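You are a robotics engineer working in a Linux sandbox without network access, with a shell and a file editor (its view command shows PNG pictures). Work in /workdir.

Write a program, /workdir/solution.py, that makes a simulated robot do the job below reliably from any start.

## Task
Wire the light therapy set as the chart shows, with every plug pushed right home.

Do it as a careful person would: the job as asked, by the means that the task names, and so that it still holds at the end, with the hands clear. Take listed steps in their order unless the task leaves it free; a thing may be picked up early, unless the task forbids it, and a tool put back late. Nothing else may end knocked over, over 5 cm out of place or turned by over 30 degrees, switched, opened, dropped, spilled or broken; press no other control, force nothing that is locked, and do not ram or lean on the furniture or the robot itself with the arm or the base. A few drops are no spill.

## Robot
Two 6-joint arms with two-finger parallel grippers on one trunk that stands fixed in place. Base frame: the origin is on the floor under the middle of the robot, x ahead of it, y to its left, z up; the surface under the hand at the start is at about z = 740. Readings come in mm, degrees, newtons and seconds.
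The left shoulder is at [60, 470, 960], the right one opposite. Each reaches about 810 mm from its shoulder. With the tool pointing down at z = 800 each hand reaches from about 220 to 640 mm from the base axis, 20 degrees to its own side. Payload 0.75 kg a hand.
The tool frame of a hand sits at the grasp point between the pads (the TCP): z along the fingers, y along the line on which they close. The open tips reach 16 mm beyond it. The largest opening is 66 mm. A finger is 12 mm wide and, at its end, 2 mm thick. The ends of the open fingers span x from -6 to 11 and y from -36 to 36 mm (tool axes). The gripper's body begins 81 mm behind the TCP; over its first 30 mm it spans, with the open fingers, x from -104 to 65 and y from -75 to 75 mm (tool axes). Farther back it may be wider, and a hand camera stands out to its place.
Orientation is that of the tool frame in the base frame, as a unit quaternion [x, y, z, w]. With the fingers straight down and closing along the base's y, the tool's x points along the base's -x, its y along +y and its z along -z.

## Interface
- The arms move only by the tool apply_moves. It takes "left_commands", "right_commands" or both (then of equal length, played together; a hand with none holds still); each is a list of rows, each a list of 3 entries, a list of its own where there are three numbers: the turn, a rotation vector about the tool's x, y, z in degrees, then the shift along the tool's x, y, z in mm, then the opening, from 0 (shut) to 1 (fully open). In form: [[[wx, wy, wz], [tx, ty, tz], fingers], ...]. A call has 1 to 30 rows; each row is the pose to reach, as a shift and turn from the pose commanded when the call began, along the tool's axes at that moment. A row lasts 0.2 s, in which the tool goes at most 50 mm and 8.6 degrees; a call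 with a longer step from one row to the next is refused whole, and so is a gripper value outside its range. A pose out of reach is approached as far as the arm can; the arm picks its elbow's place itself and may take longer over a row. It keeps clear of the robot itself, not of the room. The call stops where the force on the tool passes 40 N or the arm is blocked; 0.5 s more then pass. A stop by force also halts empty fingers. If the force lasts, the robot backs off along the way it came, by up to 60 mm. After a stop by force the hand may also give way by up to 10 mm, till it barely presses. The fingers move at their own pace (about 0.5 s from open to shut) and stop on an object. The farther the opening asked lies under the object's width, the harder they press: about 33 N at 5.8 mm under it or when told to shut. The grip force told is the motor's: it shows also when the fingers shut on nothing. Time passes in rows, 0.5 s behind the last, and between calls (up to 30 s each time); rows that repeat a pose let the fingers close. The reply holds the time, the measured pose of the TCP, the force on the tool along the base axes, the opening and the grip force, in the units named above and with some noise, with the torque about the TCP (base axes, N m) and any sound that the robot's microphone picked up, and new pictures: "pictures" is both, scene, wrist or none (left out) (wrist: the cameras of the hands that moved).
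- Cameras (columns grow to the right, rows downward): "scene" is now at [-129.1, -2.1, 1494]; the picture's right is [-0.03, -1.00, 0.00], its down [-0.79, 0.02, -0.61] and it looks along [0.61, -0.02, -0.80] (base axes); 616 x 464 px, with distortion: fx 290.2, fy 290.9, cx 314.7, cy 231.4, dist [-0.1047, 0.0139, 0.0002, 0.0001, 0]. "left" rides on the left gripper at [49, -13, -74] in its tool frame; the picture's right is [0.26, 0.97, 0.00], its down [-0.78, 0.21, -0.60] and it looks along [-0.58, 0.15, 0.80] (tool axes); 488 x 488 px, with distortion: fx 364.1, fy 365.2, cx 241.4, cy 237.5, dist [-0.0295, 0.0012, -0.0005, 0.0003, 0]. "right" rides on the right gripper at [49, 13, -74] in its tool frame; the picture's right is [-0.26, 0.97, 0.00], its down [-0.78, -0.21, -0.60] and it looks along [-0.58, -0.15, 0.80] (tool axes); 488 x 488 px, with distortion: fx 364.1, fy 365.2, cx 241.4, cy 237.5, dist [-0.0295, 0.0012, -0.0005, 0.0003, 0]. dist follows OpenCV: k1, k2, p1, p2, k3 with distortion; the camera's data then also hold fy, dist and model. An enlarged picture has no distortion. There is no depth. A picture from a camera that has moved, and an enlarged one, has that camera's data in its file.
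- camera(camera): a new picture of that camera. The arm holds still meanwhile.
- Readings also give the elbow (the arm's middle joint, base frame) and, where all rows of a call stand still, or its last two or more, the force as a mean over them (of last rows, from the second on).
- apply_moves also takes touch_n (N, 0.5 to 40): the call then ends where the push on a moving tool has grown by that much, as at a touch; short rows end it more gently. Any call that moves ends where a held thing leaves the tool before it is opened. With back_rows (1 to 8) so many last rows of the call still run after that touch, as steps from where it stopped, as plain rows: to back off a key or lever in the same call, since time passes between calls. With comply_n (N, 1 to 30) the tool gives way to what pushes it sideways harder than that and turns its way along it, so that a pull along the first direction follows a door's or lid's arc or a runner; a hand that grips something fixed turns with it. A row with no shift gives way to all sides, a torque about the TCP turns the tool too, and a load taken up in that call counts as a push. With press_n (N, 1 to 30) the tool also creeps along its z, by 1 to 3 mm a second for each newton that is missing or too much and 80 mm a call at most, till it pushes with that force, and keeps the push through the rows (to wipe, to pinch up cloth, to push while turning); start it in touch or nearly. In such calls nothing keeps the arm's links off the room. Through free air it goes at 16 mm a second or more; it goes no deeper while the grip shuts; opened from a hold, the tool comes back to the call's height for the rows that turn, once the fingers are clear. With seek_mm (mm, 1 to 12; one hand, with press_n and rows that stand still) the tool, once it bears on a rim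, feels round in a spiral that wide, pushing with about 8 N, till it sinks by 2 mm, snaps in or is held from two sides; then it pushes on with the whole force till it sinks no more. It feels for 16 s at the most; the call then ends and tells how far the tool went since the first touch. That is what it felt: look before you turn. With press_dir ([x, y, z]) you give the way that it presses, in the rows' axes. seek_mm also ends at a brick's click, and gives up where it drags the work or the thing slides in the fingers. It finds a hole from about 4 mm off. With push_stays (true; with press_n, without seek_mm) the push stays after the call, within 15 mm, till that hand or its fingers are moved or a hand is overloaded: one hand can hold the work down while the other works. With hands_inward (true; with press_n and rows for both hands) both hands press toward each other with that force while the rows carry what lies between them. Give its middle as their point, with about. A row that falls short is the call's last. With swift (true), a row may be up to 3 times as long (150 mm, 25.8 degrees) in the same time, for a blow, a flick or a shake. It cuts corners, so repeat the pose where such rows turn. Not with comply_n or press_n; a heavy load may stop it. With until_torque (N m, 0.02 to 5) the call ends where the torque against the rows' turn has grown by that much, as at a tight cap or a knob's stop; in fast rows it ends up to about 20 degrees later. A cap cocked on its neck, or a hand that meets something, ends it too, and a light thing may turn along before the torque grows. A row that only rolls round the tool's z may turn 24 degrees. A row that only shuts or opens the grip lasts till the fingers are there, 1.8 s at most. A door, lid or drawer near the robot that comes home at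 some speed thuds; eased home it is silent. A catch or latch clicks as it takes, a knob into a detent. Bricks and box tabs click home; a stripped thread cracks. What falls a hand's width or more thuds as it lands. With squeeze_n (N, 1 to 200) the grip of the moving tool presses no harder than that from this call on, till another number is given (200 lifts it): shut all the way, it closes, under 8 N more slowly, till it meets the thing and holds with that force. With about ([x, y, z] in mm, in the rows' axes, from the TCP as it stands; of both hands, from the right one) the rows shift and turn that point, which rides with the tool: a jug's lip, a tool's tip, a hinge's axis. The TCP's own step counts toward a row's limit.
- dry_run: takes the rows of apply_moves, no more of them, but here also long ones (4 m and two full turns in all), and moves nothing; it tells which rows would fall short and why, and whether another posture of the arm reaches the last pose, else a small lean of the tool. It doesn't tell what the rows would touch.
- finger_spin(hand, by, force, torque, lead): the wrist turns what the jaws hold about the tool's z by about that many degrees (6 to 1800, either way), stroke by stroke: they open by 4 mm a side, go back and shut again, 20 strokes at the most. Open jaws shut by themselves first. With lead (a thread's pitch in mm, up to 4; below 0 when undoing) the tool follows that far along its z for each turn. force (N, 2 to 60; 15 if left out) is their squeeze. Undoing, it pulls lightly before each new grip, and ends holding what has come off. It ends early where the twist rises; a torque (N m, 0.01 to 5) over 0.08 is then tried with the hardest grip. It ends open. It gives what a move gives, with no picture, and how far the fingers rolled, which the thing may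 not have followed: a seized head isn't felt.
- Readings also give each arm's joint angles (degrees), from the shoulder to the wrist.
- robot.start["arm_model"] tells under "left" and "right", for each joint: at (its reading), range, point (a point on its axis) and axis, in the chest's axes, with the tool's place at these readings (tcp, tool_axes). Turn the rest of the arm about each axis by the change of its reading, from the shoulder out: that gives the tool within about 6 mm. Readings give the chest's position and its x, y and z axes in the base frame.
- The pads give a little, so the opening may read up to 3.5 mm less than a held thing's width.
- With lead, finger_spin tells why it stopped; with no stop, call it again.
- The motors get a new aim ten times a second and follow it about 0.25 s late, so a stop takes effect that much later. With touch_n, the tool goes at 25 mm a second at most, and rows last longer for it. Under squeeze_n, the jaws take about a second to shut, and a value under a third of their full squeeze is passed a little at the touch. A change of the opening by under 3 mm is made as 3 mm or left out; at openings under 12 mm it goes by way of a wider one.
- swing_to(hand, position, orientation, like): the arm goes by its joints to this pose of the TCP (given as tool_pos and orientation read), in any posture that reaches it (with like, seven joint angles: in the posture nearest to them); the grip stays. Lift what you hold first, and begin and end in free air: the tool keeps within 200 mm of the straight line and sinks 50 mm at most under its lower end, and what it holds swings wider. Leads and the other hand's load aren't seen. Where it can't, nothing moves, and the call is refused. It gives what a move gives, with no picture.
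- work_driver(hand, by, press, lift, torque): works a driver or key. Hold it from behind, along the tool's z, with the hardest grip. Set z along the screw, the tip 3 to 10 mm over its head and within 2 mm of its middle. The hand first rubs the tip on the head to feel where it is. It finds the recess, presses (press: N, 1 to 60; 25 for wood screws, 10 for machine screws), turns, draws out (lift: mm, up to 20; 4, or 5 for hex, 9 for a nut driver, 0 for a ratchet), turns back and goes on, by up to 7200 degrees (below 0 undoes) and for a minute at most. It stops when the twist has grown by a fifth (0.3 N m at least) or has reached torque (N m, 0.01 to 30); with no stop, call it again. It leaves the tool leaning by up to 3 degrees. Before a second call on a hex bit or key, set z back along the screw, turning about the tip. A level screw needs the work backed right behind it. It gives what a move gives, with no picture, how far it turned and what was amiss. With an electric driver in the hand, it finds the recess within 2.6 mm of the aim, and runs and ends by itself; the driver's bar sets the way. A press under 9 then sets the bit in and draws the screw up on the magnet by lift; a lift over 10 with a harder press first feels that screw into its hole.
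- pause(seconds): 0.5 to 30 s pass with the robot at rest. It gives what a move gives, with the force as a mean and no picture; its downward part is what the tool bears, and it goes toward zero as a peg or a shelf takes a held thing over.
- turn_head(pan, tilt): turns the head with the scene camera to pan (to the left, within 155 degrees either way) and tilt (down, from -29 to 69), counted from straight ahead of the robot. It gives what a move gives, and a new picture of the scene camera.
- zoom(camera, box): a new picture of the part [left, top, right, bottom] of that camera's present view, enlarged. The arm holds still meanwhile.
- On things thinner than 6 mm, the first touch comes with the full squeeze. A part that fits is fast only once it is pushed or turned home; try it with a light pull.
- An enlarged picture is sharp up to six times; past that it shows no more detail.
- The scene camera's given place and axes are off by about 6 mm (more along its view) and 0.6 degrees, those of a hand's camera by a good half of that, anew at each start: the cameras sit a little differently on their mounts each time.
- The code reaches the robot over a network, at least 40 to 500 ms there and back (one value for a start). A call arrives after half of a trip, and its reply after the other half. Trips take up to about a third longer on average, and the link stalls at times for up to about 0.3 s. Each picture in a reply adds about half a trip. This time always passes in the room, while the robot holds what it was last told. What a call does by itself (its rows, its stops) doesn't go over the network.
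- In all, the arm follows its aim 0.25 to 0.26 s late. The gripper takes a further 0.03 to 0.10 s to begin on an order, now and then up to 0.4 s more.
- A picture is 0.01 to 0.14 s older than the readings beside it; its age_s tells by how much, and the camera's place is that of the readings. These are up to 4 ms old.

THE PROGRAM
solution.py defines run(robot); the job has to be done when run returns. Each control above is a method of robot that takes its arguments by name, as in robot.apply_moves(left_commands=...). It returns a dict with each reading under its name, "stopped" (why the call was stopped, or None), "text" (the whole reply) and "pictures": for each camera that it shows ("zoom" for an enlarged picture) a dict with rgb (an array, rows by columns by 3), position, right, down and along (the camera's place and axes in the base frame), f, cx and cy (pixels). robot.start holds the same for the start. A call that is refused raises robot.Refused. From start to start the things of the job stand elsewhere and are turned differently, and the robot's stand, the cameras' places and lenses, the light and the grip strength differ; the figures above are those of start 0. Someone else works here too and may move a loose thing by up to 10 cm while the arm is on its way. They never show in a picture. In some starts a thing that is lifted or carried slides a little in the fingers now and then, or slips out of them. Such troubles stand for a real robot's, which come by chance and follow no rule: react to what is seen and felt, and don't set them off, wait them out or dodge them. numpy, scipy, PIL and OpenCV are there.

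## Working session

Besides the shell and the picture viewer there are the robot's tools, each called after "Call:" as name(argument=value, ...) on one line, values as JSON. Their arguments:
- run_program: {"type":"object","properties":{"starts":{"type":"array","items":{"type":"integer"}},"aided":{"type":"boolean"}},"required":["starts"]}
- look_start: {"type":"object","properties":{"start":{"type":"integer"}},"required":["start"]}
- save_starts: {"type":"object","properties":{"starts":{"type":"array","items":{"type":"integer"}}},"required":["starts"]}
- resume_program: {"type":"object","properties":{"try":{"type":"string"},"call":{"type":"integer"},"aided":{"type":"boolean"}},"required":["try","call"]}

Start 0 reads:
clock: 0.0
left_tool_pos: [336.7, 107.7, 1032.5]
left_orientation: [0.002, 1.0, 0.009, -0.008]
left_wrist_force: [-0.1, -0.6, -1.1]
left_wrist_torque: [0.01, -0.05, -0.02]
left_width: 66.1
left_finger_force: 0.0
left_joint angles: [52.6, 20.5, 0.0, 67.1, 0.1, 93.7, 52.3]
left_elbow: [158.1, 341.9, 1220.1]
right_tool_pos: [310.8, -169.4, 1109.1]
right_orientation: [-0.003, 1.0, -0.008, -0.007]
right_wrist_force: [0.3, 0.0, -0.1]
right_wrist_torque: [0.03, 0.01, -0.02]
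right_width: 66.1
right_finger_force: 0.0
right_joint angles: [50.1, 8.2, 0.0, 70.2, 0.0, 102.9, 49.8]
right_elbow: [124.8, -391.9, 1248.1]
chest position: [0.0, 0.1, 959.9]
chest axes: [[1.0, 0.0004, 0.0], [-0.0004, 1.0, 0.0], [0.0, 0.0, 1.0]]
head pan, tilt: [-1.5, 52.7]
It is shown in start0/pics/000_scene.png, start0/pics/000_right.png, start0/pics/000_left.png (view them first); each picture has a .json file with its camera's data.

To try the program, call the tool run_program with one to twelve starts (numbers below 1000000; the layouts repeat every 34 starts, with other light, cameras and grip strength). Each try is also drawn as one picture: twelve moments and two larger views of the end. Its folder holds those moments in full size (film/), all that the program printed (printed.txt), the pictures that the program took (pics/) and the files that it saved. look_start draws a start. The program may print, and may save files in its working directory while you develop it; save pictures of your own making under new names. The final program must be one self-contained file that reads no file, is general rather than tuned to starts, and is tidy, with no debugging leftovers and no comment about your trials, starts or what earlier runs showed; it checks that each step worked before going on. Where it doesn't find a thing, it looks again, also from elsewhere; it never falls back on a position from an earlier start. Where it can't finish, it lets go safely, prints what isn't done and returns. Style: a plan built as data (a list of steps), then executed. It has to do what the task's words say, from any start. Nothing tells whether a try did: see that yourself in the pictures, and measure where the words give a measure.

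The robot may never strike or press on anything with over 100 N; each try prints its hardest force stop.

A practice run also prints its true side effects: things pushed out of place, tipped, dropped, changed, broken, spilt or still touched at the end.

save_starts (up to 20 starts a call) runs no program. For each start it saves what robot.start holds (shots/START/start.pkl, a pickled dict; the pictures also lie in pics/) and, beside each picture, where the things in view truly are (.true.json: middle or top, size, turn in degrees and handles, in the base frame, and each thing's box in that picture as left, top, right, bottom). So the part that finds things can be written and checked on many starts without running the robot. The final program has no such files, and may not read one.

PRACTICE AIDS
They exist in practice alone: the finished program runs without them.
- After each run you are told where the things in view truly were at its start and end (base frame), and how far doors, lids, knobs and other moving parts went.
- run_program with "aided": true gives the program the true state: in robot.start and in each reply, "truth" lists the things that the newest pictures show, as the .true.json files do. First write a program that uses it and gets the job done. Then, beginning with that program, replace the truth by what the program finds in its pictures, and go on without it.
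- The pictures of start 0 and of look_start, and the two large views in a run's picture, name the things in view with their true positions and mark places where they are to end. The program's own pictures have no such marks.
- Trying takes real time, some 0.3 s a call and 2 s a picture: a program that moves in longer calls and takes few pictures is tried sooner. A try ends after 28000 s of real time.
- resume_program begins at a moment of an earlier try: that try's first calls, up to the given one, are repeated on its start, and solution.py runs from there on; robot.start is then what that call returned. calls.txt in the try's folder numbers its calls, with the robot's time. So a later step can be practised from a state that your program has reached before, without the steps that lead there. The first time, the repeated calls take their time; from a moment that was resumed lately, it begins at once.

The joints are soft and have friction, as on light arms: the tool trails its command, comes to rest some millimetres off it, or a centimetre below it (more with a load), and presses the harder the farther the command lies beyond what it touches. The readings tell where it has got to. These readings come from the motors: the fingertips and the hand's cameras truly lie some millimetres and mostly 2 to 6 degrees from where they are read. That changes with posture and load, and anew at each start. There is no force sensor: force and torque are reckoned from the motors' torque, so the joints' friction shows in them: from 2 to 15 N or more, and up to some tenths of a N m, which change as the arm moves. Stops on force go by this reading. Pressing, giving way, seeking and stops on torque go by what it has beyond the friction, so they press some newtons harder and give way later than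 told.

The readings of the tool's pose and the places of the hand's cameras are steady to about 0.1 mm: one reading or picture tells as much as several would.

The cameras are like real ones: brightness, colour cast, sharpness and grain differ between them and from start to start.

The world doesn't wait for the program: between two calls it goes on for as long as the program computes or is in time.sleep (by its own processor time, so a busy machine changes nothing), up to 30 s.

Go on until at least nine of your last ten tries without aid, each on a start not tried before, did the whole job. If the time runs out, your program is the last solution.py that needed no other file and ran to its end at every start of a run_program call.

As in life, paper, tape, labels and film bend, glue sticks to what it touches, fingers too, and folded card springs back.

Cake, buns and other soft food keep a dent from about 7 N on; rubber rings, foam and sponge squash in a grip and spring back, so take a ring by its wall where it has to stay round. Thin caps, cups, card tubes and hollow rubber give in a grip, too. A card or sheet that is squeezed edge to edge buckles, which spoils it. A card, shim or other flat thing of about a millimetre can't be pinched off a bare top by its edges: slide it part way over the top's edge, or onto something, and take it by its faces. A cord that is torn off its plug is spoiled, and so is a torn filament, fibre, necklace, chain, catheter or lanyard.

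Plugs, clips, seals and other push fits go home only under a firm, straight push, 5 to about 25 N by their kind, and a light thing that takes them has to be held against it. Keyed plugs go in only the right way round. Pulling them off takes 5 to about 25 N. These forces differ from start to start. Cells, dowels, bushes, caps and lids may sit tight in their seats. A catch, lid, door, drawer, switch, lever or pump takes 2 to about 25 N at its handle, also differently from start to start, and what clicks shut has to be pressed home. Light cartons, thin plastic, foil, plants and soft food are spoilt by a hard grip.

```bash
cd /workdir && ls -laR . | head -50 && cat start0/pics/*.json; nproc; free -g; python3 -c "import cv2, numpy, scipy; print(cv2.__version__, numpy.__version__, scipy.__version__)"; pip list 2>/dev/null
```

```text
.:
total 16
drwxr-xr-x  4 agent agent 4096 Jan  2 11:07 .
drwxr-xr-x 22 root  root  4096 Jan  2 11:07 ..
drwxr-xr-x  2 agent agent 4096 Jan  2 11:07 pics
drwxr-xr-x  3 agent agent 4096 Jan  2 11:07 start0

./pics:
total 8
drwxr-xr-x 2 agent agent 4096 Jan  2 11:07 .
drwxr-xr-x 4 agent agent 4096 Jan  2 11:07 ..

./start0:
total 12
drwxr-xr-x 3 agent agent 4096 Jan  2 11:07 .
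drwxr-xr-x 4 agent agent 4096 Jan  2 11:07 ..
drwxr-xr-x 2 agent agent 4096 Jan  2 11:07 pics

./start0/pics:
total 1108
drwxr-xr-x 2 agent agent   4096 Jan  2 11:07 .
drwxr-xr-x 3 agent agent   4096 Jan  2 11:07 ..
-rw-r--r-- 1 agent agent    274 Jan  1  1970 000_left.json
-rw-r--r-- 1 agent agent 338052 Jan  1  1970 000_left.png
-rw-r--r-- 1 agent agent    277 Jan  1  1970 000_right.json
-rw-r--r-- 1 agent agent 323246 Jan  1  1970 000_right.png
-rw-r--r-- 1 agent agent    272 Jan  1  1970 000_scene.json
-rw-r--r-- 1 agent agent 450014 Jan  1  1970 000_scene.png
{"position": [289.1, 93.4, 1106.9], "right": [-0.2521, 0.9675, 0.0218], "down": [0.7864, 0.1917, 0.5873], "along": [0.5641, 0.1651, -0.8091], "f": 364.1, "cx": 241.4, "cy": 237.5, "fy": 365.2, "dist": [-0.0295, 0.0012, -0.0005, 0.0003, 0], "model": "radial", "age_s": 0.043}{"position": [262.6, -155.8, 1183.8], "right": [0.2504, 0.9679, -0.0188], "down": [0.7856, -0.1918, 0.5883], "along": [0.5659, -0.162, -0.8085], "f": 364.1, "cx": 241.4, "cy": 237.5, "fy": 365.2, "dist": [-0.0295, 0.0012, -0.0005, 0.0003, 0], "model": "radial", "age_s": 0.023}{"position": [-129.1, -2.1, 1494.0], "right": [-0.0264, -0.9997, 0.0], "down": [-0.7948, 0.021, -0.6066], "along": [0.6064, -0.016, -0.795], "f": 290.2, "cx": 314.7, "cy": 231.4, "fy": 290.9, "dist": [-0.1047, 0.0139, 0.0002, 0.0001, 0], "model": "radial", "age_s": 0.039}2
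               total        used        free      shared  buff/cache   available
Mem:               3           0           3           0           0           3
Swap:              0           0           0
4.12.0 2.3.5 1.16.1
```

View /workdir/start0/pics/000_scene.png

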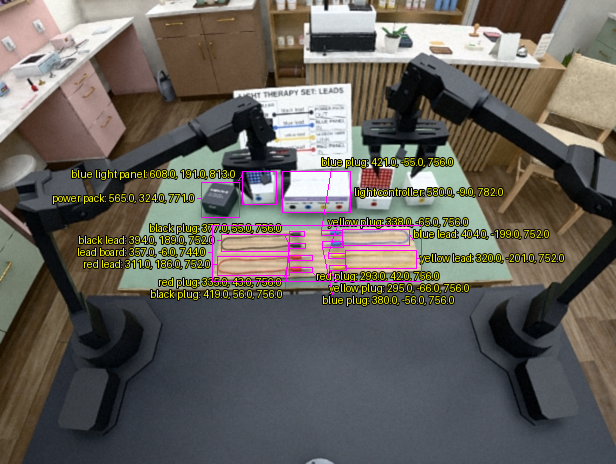

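View /workdir/start0/pics/000_right.png

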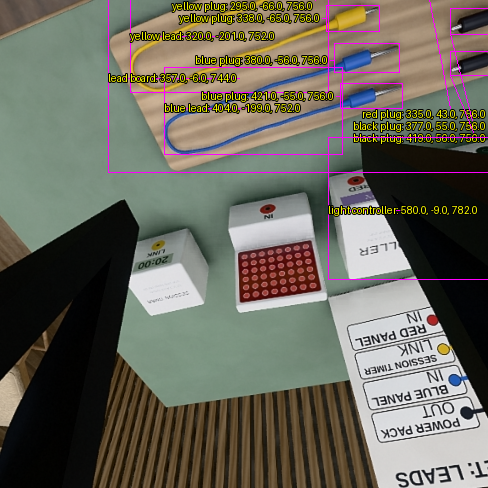

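View /workdir/start0/pics/000_left.png

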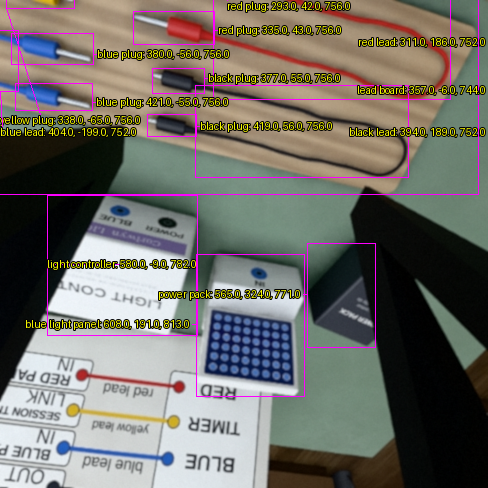

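Call:
save_starts(starts=[0,1,2,3,4,5,6,7,8,9,10,11,12,13,14,15,16,17,18,19])

```text
shots/0: start.pkl, pics/000_scene.true.json, pics/000_right.true.json, pics/000_left.true.json
shots/1: start.pkl, pics/000_scene.true.json, pics/000_right.true.json, pics/000_left.true.json
shots/2: start.pkl, pics/000_scene.true.json, pics/000_right.true.json, pics/000_left.true.json
shots/3: start.pkl, pics/000_scene.true.json, pics/000_right.true.json, pics/000_left.true.json
shots/4: start.pkl, pics/000_scene.true.json, pics/000_right.true.json, pics/000_left.true.json
shots/5: start.pkl, pics/000_scene.true.json, pics/000_right.true.json, pics/000_left.true.json
shots/6: start.pkl, pics/000_scene.true.json, pics/000_right.true.json, pics/000_left.true.json
shots/7: start.pkl, pics/000_scene.true.json, pics/000_right.true.json, pics/000_left.true.json
shots/8: start.pkl, pics/000_scene.true.json, pics/000_right.true.json, pics/000_left.true.json
shots/9: start.pkl, pics/000_scene.true.json, pics/000_right.true.json, pics/000_left.true.json
shots/10: start.pkl, pics/000_scene.true.json, pics/000_right.true.json, pics/000_left.true.json
shots/11: start.pkl, pics/000_scene.true.json, pics/000_right.true.json, pics/000_left.true.json
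shots/12: start.pkl, pics/000_scene.true.json, pics/000_right.true.json, pics/000_left.true.json
shots/13: start.pkl, pics/000_scene.true.json, pics/000_right.true.json, pics/000_left.true.json
shots/14: start.pkl, pics/000_scene.true.json, pics/000_right.true.json, pics/000_left.true.json
shots/15: start.pkl, pics/000_scene.true.json, pics/000_right.true.json, pics/000_left.true.json
shots/16: start.pkl, pics/000_scene.true.json, pics/000_right.true.json, pics/000_left.true.json
shots/17: start.pkl, pics/000_scene.true.json, pics/000_right.true.json, pics/000_left.true.json
shots/18: start.pkl, pics/000_scene.true.json, pics/000_right.true.json, pics/000_left.true.json
shots/19: start.pkl, pics/000_scene.true.json, pics/000_right.true.json, pics/000_left.true.json
```

Call:
look_start(start=1)

```text
clock: 0.0
left_tool_pos: [266.5, 114.4, 1072.3]
left_orientation: [0.002, 1.0, 0.01, -0.005]
left_wrist_force: [-0.5, 1.1, 0.1]
left_wrist_torque: [0.07, 0.0, -0.03]
left_width: 65.9
left_finger_force: 0.1
left_joint angles: [59.8, 11.3, 0.0, 73.0, 0.0, 96.9, 59.6]
left_elbow: [118.9, 369.0, 1241.9]
right_tool_pos: [378.4, -172.9, 986.8]
right_orientation: [-0.003, 1.0, -0.006, -0.01]
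right_wrist_force: [-0.1, -0.2, 0.2]
right_wrist_torque: [-0.01, 0.03, 0.0]
right_width: 65.9
right_finger_force: 0.0
right_joint angles: [42.9, 16.6, 0.0, 81.8, 0.2, 82.9, 42.5]
right_elbow: [165.0, -372.9, 1230.0]
chest position: [-0.0, 0.0, 959.9]
chest axes: [[1.0, 0.0004, 0.0], [-0.0004, 1.0, 0.0], [0.0, 0.0, 1.0]]
head pan, tilt: [-2.9, 45.0]
pictures: runs/002_start1/pics/000_scene.png, runs/002_start1/pics/000_right.png, runs/002_start1/pics/000_left.png
```

```bash
cd /workdir && ls -la shots/0 shots/0/pics; cat shots/0/pics/000_scene.true.json; echo; python3 -c "
import pickle
d=pickle.load(open('shots/0/start.pkl','rb'))
for k,v in d.items():
    if k!='pictures': print(k, ':', v)
for k,v in d['pictures'].items():
    print(k, {a:(b if a!='rgb' else b.shape) for a,b in v.items()})
"
```

```text
shots/0:
total 2252
drwxr-xr-x  3 agent agent    4096 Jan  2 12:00 .
drwxr-xr-x 22 agent agent    4096 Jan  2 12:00 ..
drwxr-xr-x  2 agent agent    4096 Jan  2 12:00 pics
-rw-r--r--  1 agent agent 2291420 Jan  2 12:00 start.pkl

shots/0/pics:
total 1092
drwxr-xr-x 2 agent agent   4096 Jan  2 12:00 .
drwxr-xr-x 3 agent agent   4096 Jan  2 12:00 ..
-rw-r--r-- 1 agent agent    274 Jan  1  1970 000_left.json
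-rw-r--r-- 1 agent agent 321907 Jan  1  1970 000_left.png
-rw-r--r-- 1 agent agent   2821 Jan  1  1970 000_left.true.json
-rw-r--r-- 1 agent agent    277 Jan  1  1970 000_right.json
-rw-r--r-- 1 agent agent 317418 Jan  1  1970 000_right.png
-rw-r--r-- 1 agent agent   2742 Jan  1  1970 000_right.true.json
-rw-r--r-- 1 agent agent    272 Jan  1  1970 000_scene.json
-rw-r--r-- 1 agent agent 441548 Jan  1  1970 000_scene.png
-rw-r--r-- 1 agent agent   2901 Jan  1  1970 000_scene.true.json
{"time_s": 0.0, "things": [{"name": "red lead", "centre": [311.0, 186.0, 752.0], "corners": [[297.0, 285.0, 751.0], [292.0, 74.0, 756.0], [334.0, 75.0, 756.0], [324.0, 284.0, 751.0]], "top_z": 756.0, "box": [217, 256, 289, 275]}, {"name": "red plug", "centre": [293.0, 42.0, 756.0], "size": [15.0, 15.0, 68.0], "yaw": -54.0, "tilt": 90, "foot_top_z": [749.0, 764.0], "box": [289, 267, 312, 272]}, {"name": "red plug", "centre": [335.0, 43.0, 756.0], "size": [15.0, 15.0, 68.0], "yaw": -4.0, "tilt": 90, "foot_top_z": [749.0, 764.0], "box": [288, 255, 312, 260]}, {"name": "yellow lead", "centre": [320.0, -201.0, 752.0], "corners": [[296.0, -90.0, 756.0], [307.0, -298.0, 751.0], [341.0, -294.0, 751.0], [338.0, -89.0, 756.0]], "top_z": 756.0, "box": [345, 250, 416, 268]}, {"name": "yellow plug", "centre": [295.0, -66.0, 756.0], "size": [15.0, 15.0, 52.0], "yaw": -173.0, "tilt": 90, "foot_top_z": [749.0, 764.0], "box": [329, 265, 346, 270]}, {"name": "yellow plug", "centre": [338.0, -65.0, 756.0], "size": [15.0, 15.0, 52.0], "yaw": -165.0, "tilt": 90, "foot_top_z": [749.0, 764.0], "box": [328, 253, 345, 258]}, {"name": "black lead", "centre": [394.0, 189.0, 752.0], "corners": [[375.0, 286.0, 751.0], [376.0, 76.0, 756.0], [418.0, 77.0, 756.0], [409.0, 288.0, 751.0]], "top_z": 756.0, "box": [221, 234,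 289, 251]}, {"name": "black plug", "centre": [377.0, 55.0, 756.0], "size": [15.0, 15.0, 48.0], "yaw": -29.0, "tilt": 90, "foot_top_z": [749.0, 764.0], "box": [288, 243, 305, 248]}, {"name": "black plug", "centre": [419.0, 56.0, 756.0], "size": [15.0, 15.0, 48.0], "yaw": -91.0, "tilt": 90, "foot_top_z": [749.0, 764.0], "box": [289, 231, 304, 236]}, {"name": "blue lead", "centre": [404.0, -199.0, 752.0], "corners": [[380.0, -88.0, 756.0], [387.0, -293.0, 751.0], [421.0, -294.0, 751.0], [422.0, -87.0, 756.0]], "top_z": 756.0, "box": [342, 229, 409, 245]}, {"name": "blue plug", "centre": [380.0, -56.0, 756.0], "size": [15.0, 15.0, 68.0], "yaw": -4.0, "tilt": 90, "foot_top_z": [749.0, 764.0], "box": [322, 241, 343, 247]}, {"name": "blue plug", "centre": [421.0, -55.0, 756.0], "size": [15.0, 15.0, 68.0], "yaw": -171.0, "tilt": 90, "foot_top_z": [749.0, 764.0], "box": [321, 230, 342, 235]}, {"name": "lead board", "centre": [357.0, -6.0, 744.0], "size": [620.0, 170.0, 9.0], "yaw": -89.0, "tilt": 0, "foot_top_z": [740.0, 749.0], "box": [212, 225, 421, 281]}, {"name": "light controller", "centre": [580.0, -9.0, 782.0], "size": [220.0, 120.0, 85.0], "yaw": -91.0, "tilt": 0, "foot_top_z": [740.0, 825.0], "box": [282, 171, 350, 212]}, {"name": "blue light panel", "centre": [608.0, 191.0, 813.0], "size": [110.0, 85.0, 146.0], "yaw": -88.0, "tilt": 0, "foot_top_z": [740.0, 886.0], "box": [242, 171, 276, 204]}, {"name": "power pack", "centre": [565.0, 324.0, 771.0], "size": [90.0, 100.0, 62.0], "yaw": -105.0, "tilt": 0, "foot_top_z": [740.0, 802.0], "box": [201, 182, 239, 217]}]}
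stopped : None
text : clock: 0.0
left_tool_pos: [336.7, 107.7, 1032.5]
left_orientation: [0.002, 1.0, 0.009, -0.008]
left_wrist_force: [-0.1, -0.6, -1.1]
left_wrist_torque: [0.01, -0.05, -0.02]
left_width: 66.1
left_finger_force: 0.0
left_joint angles: [52.6, 20.5, 0.0, 67.1, 0.1, 93.7, 52.3]
left_elbow: [158.1, 341.9, 1220.1]
right_tool_pos: [310.8, -169.4, 1109.1]
right_orientation: [-0.003, 1.0, -0.008, -0.007]
right_wrist_force: [0.3, 0.0, -0.1]
right_wrist_torque: [0.03, 0.01, -0.02]
right_width: 66.1
right_finger_force: 0.0
right_joint angles: [50.1, 8.2, 0.0, 70.2, 0.0, 102.9, 49.8]
right_elbow: [124.8, -391.9, 1248.1]
chest position: [0.0, 0.1, 959.9]
chest axes: [[1.0, 0.0004, 0.0], [-0.0004, 1.0, 0.0], [0.0, 0.0, 1.0]]
head pan, tilt: [-1.5, 52.7]
clock : 0.0
left_tool_pos : [336.7, 107.7, 1032.5]
left_orientation : [0.002, 1.0, 0.009, -0.008]
left_wrist_force : [-0.1, -0.6, -1.1]
left_wrist_torque : [0.01, -0.05, -0.02]
left_width : 66.1
left_finger_force : 0.0
left_joint angles : [52.6, 20.5, 0.0, 67.1, 0.1, 93.7, 52.3]
left_elbow : [158.1, 341.9, 1220.1]
right_tool_pos : [310.8, -169.4, 1109.1]
right_orientation : [-0.003, 1.0, -0.008, -0.007]
right_wrist_force : [0.3, 0.0, -0.1]
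right_wrist_torque : [0.03, 0.01, -0.02]
right_width : 66.1
right_finger_force : 0.0
right_joint angles : [50.1, 8.2, 0.0, 70.2, 0.0, 102.9, 49.8]
right_elbow : [124.8, -391.9, 1248.1]
chest position : [0.0, 0.1, 959.9]
chest axes : [[1.0, 0.0004, 0.0], [-0.0004, 1.0, 0.0], [0.0, 0.0, 1.0]]
head pan, tilt : [-1.5, 52.7]
arm_model : {'left': {'at': [52.58, 20.53, 0.01, 67.11, 0.15, 93.73, 52.33], 'range': [[-175.0, 175.0], [-104.0, 70.0], [0.0, 0.0], [2.0, 178.0], [-175.0, 175.0], [-105.0, 126.0], [-175.0, 175.0]], 'point': [[60.0, 470.0, -48.0], [60.0, 470.0, 0.0], [60.0, 470.0, 0.0], [157.8, 342.1, 260.1], [279.2, 183.4, 268.3], [339.9, 104.1, 272.4], [338.2, 105.9, 167.7]], 'axis': [[0.0, 0.0, -1.0], [0.7943, 0.6076, 0.0], [0.0, 0.0, 0.0], [0.7943, 0.6076, 0.0], [-0.6071, 0.7936, -0.0411], [0.7943, 0.6075, -0.0025], [0.0165, -0.0175, 0.9997]], 'slides': [False, False, False, False, False, False, False], 'tcp': [336.7, 107.6, 72.7], 'tool_axes': [[-0.9999, 0.0037, 0.0158], [0.004, 0.9998, 0.0174], [-0.0157, 0.0175, -0.9997]]}, 'right': {'at': [50.14, 8.2, 0.0, 70.18, 0.05, 102.86, 49.8], 'range': [[-175.0, 175.0], [-104.0, 70.0], [0.0, 0.0], [2.0, 178.0], [-175.0, 175.0], [-105.0, 126.0], [-175.0, 175.0]], 'point': [[60.0, -470.0, -48.1], [60.0, -470.0, 0.0], [60.0, -470.0, 0.0], [125.2, -391.9, 288.4], [250.8, -241.5, 328.7], [313.6, -166.4, 348.9], [312.0, -168.0, 244.1]], 'axis': [[0.0, 0.0, 1.0], [-0.7676, 0.641, 0.0], [0.0, 0.0, 0.0], [-0.7676, 0.641, 0.0], [0.6278, 0.7518, 0.2014], [-0.7677, 0.6408, 0.0008], [-0.0145, -0.0161, -0.9998]], 'slides': [False, False, False, False, False, False, False], 'tcp': [310.7, -169.6, 149.2], 'tool_axes': [[-0.9999, -0.0051, 0.0138], [-0.0053, 0.9999, -0.016], [-0.0137, -0.016, -0.9998]]}}
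scene {'position': array([-129.1,   -2.1, 1494. ]), 'right': array([-0.0264, -0.9997,  0.    ]), 'down': array([-0.7948,  0.021 , -0.6066]), 'along': array([ 0.6064, -0.016 , -0.795 ]), 'f': 290.2, 'cx': 314.7, 'cy': 231.4, 'fy': 290.9, 'dist': array([-1.047e-01,  1.390e-02,  2.000e-04,  1.000e-04,  0.000e+00]), 'model': 'radial', 'age_s': 0.039, 'rgb': (464, 616, 3)}
right {'position': array([ 262.6, -155.8, 1183.8]), 'right': array([ 0.2504,  0.9679, -0.0188]), 'down': array([ 0.7856, -0.1918,  0.5883]), 'along': array([ 0.5659, -0.162 , -0.8085]), 'f': 364.1, 'cx': 241.4, 'cy': 237.5, 'fy': 365.2, 'dist': array([-0.0295,  0.0012, -0.0005,  0.0003,  0.    ]), 'model': 'radial', 'age_s': 0.023, 'rgb': (488, 488, 3)}
left {'position': array([ 289.1,   93.4, 1106.9]), 'right': array([-0.2521,  0.9675,  0.0218]), 'down': array([0.7864, 0.1917, 0.5873]), 'along': array([ 0.5641,  0.1651, -0.8091]), 'f': 364.1, 'cx': 241.4, 'cy': 237.5, 'fy': 365.2, 'dist': array([-0.0295,  0.0012, -0.0005,  0.0003,  0.    ]), 'model': 'radial', 'age_s': 0.043, 'rgb': (488, 488, 3)}
```

View /workdir/runs/002_start1/pics/000_scene.png

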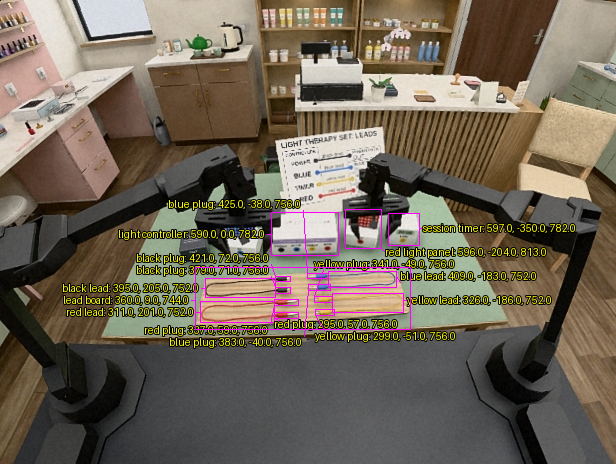

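Call:
save_starts(starts=[20,21,22,23,24,25,26,27,28,29,30,31,32,33])

```text
shots/20: start.pkl, pics/000_scene.true.json, pics/000_right.true.json, pics/000_left.true.json
shots/21: start.pkl, pics/000_scene.true.json, pics/000_right.true.json, pics/000_left.true.json
shots/22: start.pkl, pics/000_scene.true.json, pics/000_right.true.json, pics/000_left.true.json
shots/23: start.pkl, pics/000_scene.true.json, pics/000_right.true.json, pics/000_left.true.json
shots/24: start.pkl, pics/000_scene.true.json, pics/000_right.true.json, pics/000_left.true.json
shots/25: start.pkl, pics/000_scene.true.json, pics/000_right.true.json, pics/000_left.true.json
shots/26: start.pkl, pics/000_scene.true.json, pics/000_right.true.json, pics/000_left.true.json
shots/27: start.pkl, pics/000_scene.true.json, pics/000_right.true.json, pics/000_left.true.json
shots/28: start.pkl, pics/000_scene.true.json, pics/000_right.true.json, pics/000_left.true.json
shots/29: start.pkl, pics/000_scene.true.json, pics/000_right.true.json, pics/000_left.true.json
shots/30: start.pkl, pics/000_scene.true.json, pics/000_right.true.json, pics/000_left.true.json
shots/31: start.pkl, pics/000_scene.true.json, pics/000_right.true.json, pics/000_left.true.json
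shots/32: start.pkl, pics/000_scene.true.json, pics/000_right.true.json, pics/000_left.true.json
shots/33: start.pkl, pics/000_scene.true.json, pics/000_right.true.json, pics/000_left.true.json
```

```bash
cd /workdir && mkdir -p dev && cat > dev/survey.py <<'E'
import json,glob,cv2,numpy as np,pickle
for s in range(34):
    th={}
    for c in ['scene','left','right']:
        d=json.load(open(f'shots/{s}/pics/000_{c}.true.json'))
        for t in d['things']:
            th[(t['name'],tuple(t['centre']))]=t
    st=pickle.load(open(f'shots/{s}/start.pkl','rb'))
    print('==',s, st['head pan, tilt'], st['chest position'], st['pictures']['scene']['position'], st['left_tool_pos'], st['right_tool_pos'])
    print('   ', '; '.join(f"{k[0]} {[int(x) for x in k[1]]} {t.get('yaw')}" for k,t in sorted(th.items()) if 'plug' not in k[0] and not k[0].endswith('lead')))
    print('   ', '; '.join(f"{k[0][:3]} {[int(x) for x in k[1]]} {t.get('size')[2]}" for k,t in sorted(th.items()) if 'plug' in k[0]))
ims=[]
for s in range(34):
    im=cv2.imread(f'shots/{s}/pics/000_scene.png')
    ims.append(im)
for k in range(0,34,9):
    g=ims[k:k+9]
    while len(g)<9: g.append(np.zeros_like(ims[0]))
    g=[cv2.resize(i,(616,464)) for i in g]
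    cv2.imwrite(f'dev/scenes{k//9}.png',np.vstack([np.hstack(g[i*3:i*3+3]) for i in range(3)]))
E
python3 dev/survey.py
```

```text
== 0 [-1.5, 52.7] [0.0, 0.1, 959.9] [-129.1   -2.1 1494. ] [336.7, 107.7, 1032.5] [310.8, -169.4, 1109.1]
    blue light panel [608, 191, 813] -88.0; lead board [357, -6, 744] -89.0; light controller [580, -9, 782] -91.0; power pack [565, 324, 771] -105.0
    bla [377, 55, 756] 48.0; bla [419, 56, 756] 48.0; blu [380, -56, 756] 68.0; blu [421, -55, 756] 68.0; red [293, 42, 756] 68.0; red [335, 43, 756] 68.0; yel [295, -66, 756] 52.0; yel [338, -65, 756] 52.0
== 1 [-2.9, 45.0] [-0.0, 0.0, 959.9] [-121.6   -4.3 1504.8] [266.5, 114.4, 1072.3] [378.4, -172.9, 986.8]
    lead board [360, 9, 744] -88.0; light controller [590, 0, 782] -90.0; red light panel [596, -204, 813] -104.0; session timer [597, -350, 782] -98.0
    bla [379, 71, 756] 48.0; bla [421, 72, 756] 48.0; blu [383, -40, 756] 68.0; blu [425, -38, 756] 68.0; red [295, 57, 756] 68.0; red [337, 59, 756] 68.0; yel [299, -51, 756] 52.0; yel [341, -49, 756] 52.0
== 2 [-9.2, 54.0] [-0.0, -0.0, 960.0] [-131.4  -12.3 1492.1] [332.8, 117.6, 1018.3] [335.0, -110.1, 1026.5]
    blue light panel [612, 197, 813] -88.0; lead board [366, 23, 744] -89.0; light controller [574, 5, 782] -93.0; red light panel [565, -200, 813] -89.0
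    bla [386, 83, 756] 48.0; bla [428, 84, 756] 48.0; blu [387, -27, 756] 68.0; blu [429, -27, 756] 68.0; red [302, 72, 756] 68.0; red [344, 73, 756] 68.0; yel [303, -36, 756] 52.0; yel [345, -36, 756] 52.0
== 3 [-9.6, 45.4] [-0.1, 0.1, 960.1] [-123.   -14.2 1504.4] [314.1, 163.4, 1080.9] [327.8, -130.3, 1052.0]
    blue light panel [569, 193, 813] -67.0; lead board [357, -14, 744] -90.0; light controller [573, -15, 782] -96.0; red light panel [574, -209, 813] -91.0
    bla [378, 46, 756] 48.0; bla [420, 46, 756] 48.0; blu [378, -64, 756] 68.0; blu [419, -64, 756] 68.0; red [294, 36, 756] 68.0; red [335, 36, 756] 68.0; yel [293, -72, 756] 52.0; yel [336, -72, 756] 52.0
== 4 [8.3, 60.7] [-0.2, 0.1, 960.0] [-139.     9.8 1483.7] [450.3, 324.1, 1029.8] [333.4, -115.1, 1042.4]
    blue light panel [599, 250, 813] -99.0; lead board [358, 87, 744] -91.0; power pack [636, 432, 771] -72.0; red light panel [567, -134, 813] -102.0
    bla [380, 147, 756] 48.0; bla [422, 147, 756] 48.0; blu [379, 37, 756] 68.0; blu [420, 37, 756] 68.0; red [296, 138, 756] 68.0; red [337, 138, 756] 68.0; yel [294, 30, 756] 52.0; yel [336, 30, 756] 52.0
== 5 [1.5, 50.2] [-0.1, 0.1, 960.0] [-126.4    2.  1497.4] [335.5, 110.6, 1018.1] [264.9, -115.8, 1061.7]
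    blue light panel [607, 214, 813] -82.0; lead board [363, -15, 744] -92.0; light controller [587, 12, 782] -73.0; power pack [601, 350, 771] -88.0
    bla [386, 44, 756] 48.0; bla [428, 43, 756] 48.0; blu [382, -66, 756] 68.0; blu [424, -67, 756] 68.0; red [302, 37, 756] 68.0; red [344, 36, 756] 68.0; yel [298, -71, 756] 52.0; yel [340, -72, 756] 52.0
== 6 [-10.1, 44.8] [0.1, 0.0, 960.1] [-122.7  -15.1 1505.2] [339.1, 96.1, 986.0] [371.7, -190.2, 1020.2]
    blue light panel [564, 150, 813] -95.0; lead board [360, -50, 744] -92.0; light controller [579, -52, 782] -89.0; red light panel [575, -251, 813] -93.0
    bla [383, 10, 756] 48.0; bla [425, 9, 756] 48.0; blu [379, -100, 756] 68.0; blu [421, -102, 756] 68.0; red [298, 2, 756] 68.0; red [340, 1, 756] 68.0; yel [295, -106, 756] 52.0; yel [337, -107, 756] 52.0
== 7 [-4.4, 46.8] [0.0, -0.1, 960.0] [-123.4   -6.4 1502.2] [313.3, 164.9, 1062.7] [308.9, -172.1, 1068.7]
    blue light panel [583, 204, 813] -76.0; lead board [360, 43, 744] -87.0; light controller [584, -4, 782] -96.0; red light panel [578, -205, 813] -88.0
    bla [377, 104, 756] 48.0; bla [419, 106, 756] 48.0; blu [383, -6, 756] 68.0; blu [425, -4, 756] 68.0; red [294, 90, 756] 68.0; red [336, 92, 756] 68.0; yel [300, -18, 756] 52.0; yel [342, -16, 756] 52.0
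== 8 [-6.5, 58.4] [0.2, 0.2, 960.0] [-136.    -8.1 1486.4] [348.5, 54.0, 1021.3] [377.6, -316.2, 1063.9]
    blue light panel [598, 109, 813] -89.0; lead board [366, -84, 744] -91.0; light controller [568, -85, 782] -81.0; red light panel [586, -316, 813] -108.0
    bla [388, -24, 756] 48.0; bla [430, -25, 756] 48.0; blu [386, -135, 756] 68.0; blu [428, -135, 756] 68.0; red [304, -33, 756] 68.0; red [345, -34, 756] 68.0; yel [302, -141, 756] 52.0; yel [344, -142, 756] 52.0
== 9 [17.7, 45.8] [-0.0, -0.0, 960.0] [-126.3   25.9 1503.6] [316.9, 156.6, 1058.1] [337.2, -100.9, 1033.4]
    lead board [367, 75, 744] -91.0; light controller [590, 57, 782] -93.0; red light panel [601, -160, 813] -102.0; session timer [573, -301, 782] -80.0
    bla [389, 135, 756] 48.0; bla [431, 134, 756] 48.0; blu [387, 25, 756] 68.0; blu [429, 24, 756] 68.0; red [305, 126, 756] 68.0; red [347, 126, 756] 68.0; yel [303, 18, 756] 52.0; yel [345, 17, 756] 52.0
== 10 [0.3, 45.8] [0.1, -0.1, 960.2] [-1.2220e+02  4.0000e-01  1.5037e+03] [380.9, 171.3, 986.6] [376.5, -178.7, 987.6]
    blue light panel [563, 196, 813] -101.0; lead board [360, -7, 744] -88.0; light controller [590, 0, 782] -90.0; red light panel [598, -212, 813] -88.0
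    bla [379, 54, 756] 48.0; bla [421, 55, 756] 48.0; blu [383, -56, 756] 68.0; blu [425, -55, 756] 68.0; red [295, 41, 756] 68.0; red [337, 42, 756] 68.0; yel [299, -67, 756] 52.0; yel [341, -66, 756] 52.0
== 11 [9.9, 59.8] [-0.1, 0.2, 960.2] [-138.2   12.  1484.7] [269.6, 105.1, 1072.2] [370.9, -190.2, 987.3]
    lead board [361, -30, 744] -87.0; light controller [572, -60, 782] -95.0; red light panel [611, -256, 813] -101.0; session timer [603, -418, 782] -97.0
    bla [379, 31, 756] 48.0; bla [421, 34, 756] 48.0; blu [384, -79, 756] 68.0; blu [426, -77, 756] 68.0; red [295, 17, 756] 68.0; red [337, 19, 756] 68.0; yel [300, -91, 756] 52.0; yel [343, -89, 756] 52.0
== 12 [10.8, 47.1] [0.1, -0.1, 960.1] [-124.9   15.7 1501.9] [326.5, 134.8, 986.9] [320.2, -147.9, 1045.5]
    blue light panel [560, 218, 813] -71.0; lead board [357, -10, 744] -90.0; light controller [590, 0, 782] -90.0; red light panel [567, -214, 813] -91.0
    bla [377, 50, 756] 48.0; bla [419, 51, 756] 48.0; blu [378, -60, 756] 68.0; blu [420, -60, 756] 68.0; red [294, 39, 756] 68.0; red [335, 40, 756] 68.0; yel [294, -69, 756] 52.0; yel [336, -68, 756] 52.0
== 13 [-0.4, 45.3] [-0.1, 0.0, 959.9] [-1.2190e+02 -6.0000e-01  1.5045e+03] [347.1, 62.1, 985.7] [313.6, -277.2, 1096.7]
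    blue light panel [570, 101, 813] -72.0; lead board [366, -28, 744] -91.0; light controller [592, -115, 782] -96.0; red light panel [568, -314, 813] -111.0
    bla [388, 32, 756] 48.0; bla [430, 31, 756] 48.0; blu [386, -78, 756] 68.0; blu [428, -79, 756] 68.0; red [304, 23, 756] 68.0; red [346, 23, 756] 68.0; yel [301, -85, 756] 52.0; yel [344, -86, 756] 52.0
== 14 [-17.9, 57.7] [-0.1, 0.0, 959.7] [-138.2  -22.2 1487.3] [310.5, 170.0, 1093.7] [323.5, -141.8, 1040.2]
    blue light panel [562, 199, 813] -78.0; lead board [359, -25, 744] -89.0; light controller [569, -6, 782] -93.0; red light panel [584, -202, 813] -86.0
    bla [379, 36, 756] 48.0; bla [421, 37, 756] 48.0; blu [381, -74, 756] 68.0; blu [423, -73, 756] 68.0; red [295, 24, 756] 68.0; red [337, 25, 756] 68.0; yel [297, -84, 756] 52.0; yel [339, -83, 756] 52.0
== 15 [-3.9, 55.1] [0.1, -0.2, 960.0] [-131.9   -5.1 1490.7] [326.5, 134.9, 986.5] [332.3, -118.4, 986.6]
    blue light panel [562, 203, 813] -75.0; lead board [364, 41, 744] -90.0; light controller [576, 2, 782] -93.0; red light panel [575, -200, 813] -72.0
    bla [386, 101, 756] 48.0; bla [428, 101, 756] 48.0; blu [385, -9, 756] 68.0; blu [427, -9, 756] 68.0; red [302, 92, 756] 68.0; red [344, 92, 756] 68.0; yel [301, -16, 756] 52.0; yel [343, -17, 756] 52.0
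== 16 [7.0, 46.2] [0.1, 0.3, 960.0] [-123.2   10.2 1503.2] [314.3, 162.7, 1101.1] [338.7, -96.8, 1015.9]
    lead board [360, 113, 744] -91.0; light controller [570, 40, 782] -98.0; red light panel [587, -152, 813] -94.0; session timer [583, -320, 782] -104.0
    bla [382, 173, 756] 48.0; bla [424, 172, 756] 48.0; blu [381, 62, 756] 68.0; blu [422, 62, 756] 68.0; red [298, 164, 756] 68.0; red [340, 163, 756] 68.0; yel [296, 56, 756] 52.0; yel [338, 55, 756] 52.0
== 17 [7.2, 58.4] [0.0, 0.1, 960.0] [-136.     8.9 1486.5] [310.5, 169.6, 1046.9] [370.6, -191.2, 987.8]
    lead board [365, 11, 744] -92.0; light controller [582, 15, 782] -82.0; red light panel [579, -195, 813] -69.0; session timer [610, -344, 782] -90.0
    bla [389, 70, 756] 48.0; bla [431, 68, 756] 48.0; blu [384, -40, 756] 68.0; blu [426, -42, 756] 68.0; red [304, 63, 756] 68.0; red [346, 62, 756] 68.0; yel [300, -45, 756] 52.0; yel [342, -46, 756] 52.0
== 18 [15.3, 45.5] [-0.0, -0.0, 959.9] [-125.    22.3 1504.2] [334.6, 251.4, 1101.3] [349.0, -34.4, 985.0]
    lead board [356, 66, 744] -90.0; light controller [583, 106, 782] -90.0; red light panel [574, -93, 813] -100.0; session timer [597, -222, 782] -98.0
    bla [378, 126, 756] 48.0; bla [420, 126, 756] 48.0; blu [377, 16, 756] 68.0; blu [419, 16, 756] 68.0; red [294, 116, 756] 68.0; red [335, 116, 756] 68.0; yel [293, 8, 756] 52.0; yel [335, 8, 756] 52.0
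== 19 [8.7, 54.8] [0.2, 0.0, 960.0] [-132.2   11.5 1491. ] [342.1, 86.2, 1024.5] [307.3, -175.4, 1059.4]
    blue light panel [594, 153, 813] -82.0; lead board [361, -28, 744] -91.0; light controller [590, -49, 782] -84.0; power pack [570, 281, 771] -95.0
    bla [383, 32, 756] 48.0; bla [425, 32, 756] 48.0; blu [382, -78, 756] 68.0; blu [424, -78, 756] 68.0; red [299, 23, 756] 68.0; red [341, 23, 756] 68.0; yel [298, -85, 756] 52.0; yel [340, -85, 756] 52.0
== 20 [-2.7, 56.3] [-0.1, -0.2, 960.0] [-133.1   -3.5 1489.2] [274.3, 94.3, 1072.5] [264.4, -117.8, 1084.2]
    blue light panel [578, 222, 813] -85.0; lead board [365, 40, 744] -88.0; light controller [585, 16, 782] -82.0
    bla [383, 101, 756] 48.0; bla [425, 103, 756] 48.0; blu [388, -9, 756] 68.0; blu [429, -8, 756] 68.0; red [300, 88, 756] 68.0; red [342, 89, 756] 68.0; yel [304, -20, 756] 52.0; yel [346, -19, 756] 52.0
== 21 [-2.5, 51.7] [0.1, -0.1, 959.9] [-128.1   -3.5 1495.2] [332.8, 118.9, 986.3] [264.7, -117.0, 1063.4]
    blue light panel [600, 221, 813] -75.0; lead board [363, 20, 744] -87.0; light controller [584, 18, 782] -79.0; red light panel [567, -193, 813] -84.0
    bla [381, 81, 756] 48.0; bla [423, 84, 756] 48.0; blu [387, -29, 756] 68.0; blu [428, -27, 756] 68.0; red [297, 67, 756] 68.0; red [339, 69, 756] 68.0; yel [303, -41, 756] 52.0; yel [345, -39, 756] 52.0
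== 22 [-12.8, 55.8] [-0.2, 0.1, 960.0] [-134.3  -16.6 1489.7] [284.4, 53.8, 1064.5] [308.4, -172.9, 1071.8]
    blue light panel [572, 175, 813] -59.0; lead board [359, -9, 744] -87.0; light controller [590, -50, 782] -90.0; red light panel [593, -265, 813] -97.0
    bla [376, 52, 756] 48.0; bla [418, 55, 756] 48.0; blu [383, -58, 756] 68.0; blu [424, -55, 756] 68.0; red [293, 38, 756] 68.0; red [335, 40, 756] 68.0; yel [299, -70, 756] 52.0; yel [341, -68, 756] 52.0
== 23 [-2.2, 54.6] [-0.1, -0.0, 959.9] [-131.2   -2.9 1491.3] [351.2, 29.1, 985.4] [311.2, -279.0, 1076.6]
    blue light panel [609, 112, 813] -57.0; lead board [358, -97, 744] -91.0; light controller [588, -109, 782] -103.0; power pack [590, 253, 771] -95.0
    bla [379, -37, 756] 48.0; bla [421, -37, 756] 48.0; blu [378, -147, 756] 68.0; blu [420, -148, 756] 68.0; red [295, -46, 756] 68.0; red [337, -46, 756] 68.0; yel [293, -154, 756] 52.0; yel [336, -154, 756] 52.0
== 24 [-2.2, 46.1] [0.1, -0.1, 960.0] [-122.7   -3.3 1503.2] [332.8, 119.5, 1036.6] [273.4, -93.4, 1065.6]
    blue light panel [615, 208, 813] -82.0; lead board [358, 19, 744] -91.0; light controller [582, 5, 782] -84.0; power pack [563, 352, 771] -65.0
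    bla [381, 78, 756] 48.0; bla [423, 77, 756] 48.0; blu [378, -32, 756] 68.0; blu [420, -33, 756] 68.0; red [297, 70, 756] 68.0; red [339, 69, 756] 68.0; yel [294, -38, 756] 52.0; yel [336, -39, 756] 52.0
== 25 [-5.4, 53.1] [0.0, 0.1, 960.0] [-129.8   -7.3 1493.4] [358.5, 264.1, 1048.9] [332.1, -117.6, 986.0]
    blue light panel [560, 269, 813] -63.0; lead board [365, 50, 744] -90.0; light controller [577, 60, 782] -76.0; red light panel [571, -146, 813] -85.0
    bla [386, 110, 756] 48.0; bla [428, 110, 756] 48.0; blu [386, 0, 756] 68.0; blu [428, 0, 756] 68.0; red [302, 100, 756] 68.0; red [344, 100, 756] 68.0; yel [302, -8, 756] 52.0; yel [344, -8, 756] 52.0
== 26 [1.2, 49.6] [-0.2, 0.1, 960.0] [-125.9    1.7 1498.2] [350.7, 227.8, 1033.7] [342.7, -81.2, 1033.0]
    blue light panel [599, 268, 813] -69.0; lead board [363, 61, 744] -92.0; light controller [577, 43, 782] -87.0; red light panel [568, -177, 813] -103.0
    bla [386, 120, 756] 48.0; bla [428, 119, 756] 48.0; blu [383, 10, 756] 68.0; blu [424, 9, 756] 68.0; red [301, 112, 756] 68.0; red [343, 111, 756] 68.0; yel [298, 4, 756] 52.0; yel [340, 3, 756] 52.0
== 27 [8.7, 61.1] [-0.1, 0.0, 959.9] [-139.7   10.3 1483.1] [268.7, 109.2, 1061.0] [331.9, -117.7, 987.0]
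    lead board [361, 12, 744] -88.0; light controller [567, 7, 782] -87.0; red light panel [617, -197, 813] -91.0; session timer [607, -360, 782] -100.0
    bla [380, 73, 756] 48.0; bla [422, 75, 756] 48.0; blu [384, -37, 756] 68.0; blu [426, -36, 756] 68.0; red [297, 60, 756] 68.0; red [338, 61, 756] 68.0; yel [300, -48, 756] 52.0; yel [342, -47, 756] 52.0
== 28 [17.6, 53.4] [0.0, -0.1, 960.1] [-133.4   23.4 1492.9] [378.0, 178.6, 986.6] [363.9, -204.0, 1042.5]
    blue light panel [591, 206, 813] -76.0; lead board [366, 29, 744] -90.0; light controller [575, -15, 782] -100.0; red light panel [573, -210, 813] -90.0
    bla [386, 89, 756] 48.0; bla [428, 89, 756] 48.0; blu [387, -21, 756] 68.0; blu [428, -21, 756] 68.0; red [302, 79, 756] 68.0; red [344, 79, 756] 68.0; yel [302, -29, 756] 52.0; yel [345, -29, 756] 52.0
== 29 [-8.3, 56.9] [-0.0, 0.1, 960.1] [-134.5  -10.6 1488.3] [310.3, 170.9, 1059.9] [325.7, -135.9, 1051.1]
    blue light panel [589, 211, 813] -79.0; lead board [364, 24, 744] -90.0; light controller [568, -9, 782] -93.0; red light panel [592, -218, 813] -97.0
    bla [385, 84, 756] 48.0; bla [427, 84, 756] 48.0; blu [385, -26, 756] 68.0; blu [426, -26, 756] 68.0; red [301, 75, 756] 68.0; red [343, 74, 756] 68.0; yel [300, -33, 756] 52.0; yel [342, -34, 756] 52.0
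== 30 [13.8, 56.5] [-0.1, 0.0, 959.9] [-135.4   17.6 1488.8] [323.9, 142.5, 1055.0] [325.3, -136.0, 1024.4]
    blue light panel [591, 209, 813] -104.0; lead board [359, 23, 744] -87.0; light controller [568, 1, 782] -93.0; red light panel [569, -192, 813] -107.0
    bla [377, 85, 756] 48.0; bla [419, 87, 756] 48.0; blu [383, -25, 756] 68.0; blu [425, -23, 756] 68.0; red [294, 70, 756] 68.0; red [335, 72, 756] 68.0; yel [299, -38, 756] 52.0; yel [342, -36, 756] 52.0
== 31 [-13.4, 47.6] [0.2, -0.0, 959.8] [-126.1  -19.2 1501.1] [367.4, 198.2, 986.9] [269.9, -102.8, 1073.1]
    blue light panel [606, 191, 813] -74.0; lead board [366, -24, 744] -92.0; light controller [585, -10, 782] -97.0; power pack [577, 374, 771] -63.0
    bla [389, 35, 756] 48.0; bla [431, 34, 756] 48.0; blu [385, -75, 756] 68.0; blu [427, -76, 756] 68.0; red [305, 28, 756] 68.0; red [346, 27, 756] 68.0; yel [301, -80, 756] 52.0; yel [343, -82, 756] 52.0
== 32 [-3.2, 58.2] [-0.1, 0.1, 960.0] [-135.4   -4.  1486.6] [283.0, 63.5, 1052.9] [431.6, -377.6, 1020.5]
    blue light panel [562, 116, 813] -82.0; lead board [365, -92, 744] -90.0; red light panel [593, -302, 813] -96.0; session timer [602, -445, 782] -96.0
    bla [386, -32, 756] 48.0; bla [428, -31, 756] 48.0; blu [386, -142, 756] 68.0; blu [428, -142, 756] 68.0; red [302, -43, 756] 68.0; red [343, -42, 756] 68.0; yel [302, -151, 756] 52.0; yel [344, -150, 756] 52.0
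== 33 [-8.3, 48.1] [-0.0, 0.0, 959.9] [-125.2  -11.9 1500.4] [334.9, 111.1, 986.4] [326.4, -134.4, 1038.1]
    blue light panel [592, 206, 813] -77.0; lead board [367, 8, 744] -95.0; light controller [573, 13, 782] -86.0; red light panel [588, -186, 813] -111.0
    bla [392, 67, 756] 48.0; bla [434, 63, 756] 48.0; blu [384, -43, 756] 68.0; blu [425, -47, 756] 68.0; red [308, 63, 756] 68.0; red [349, 60, 756] 68.0; yel [299, -45, 756] 52.0; yel [341, -48, 756] 52.0
```

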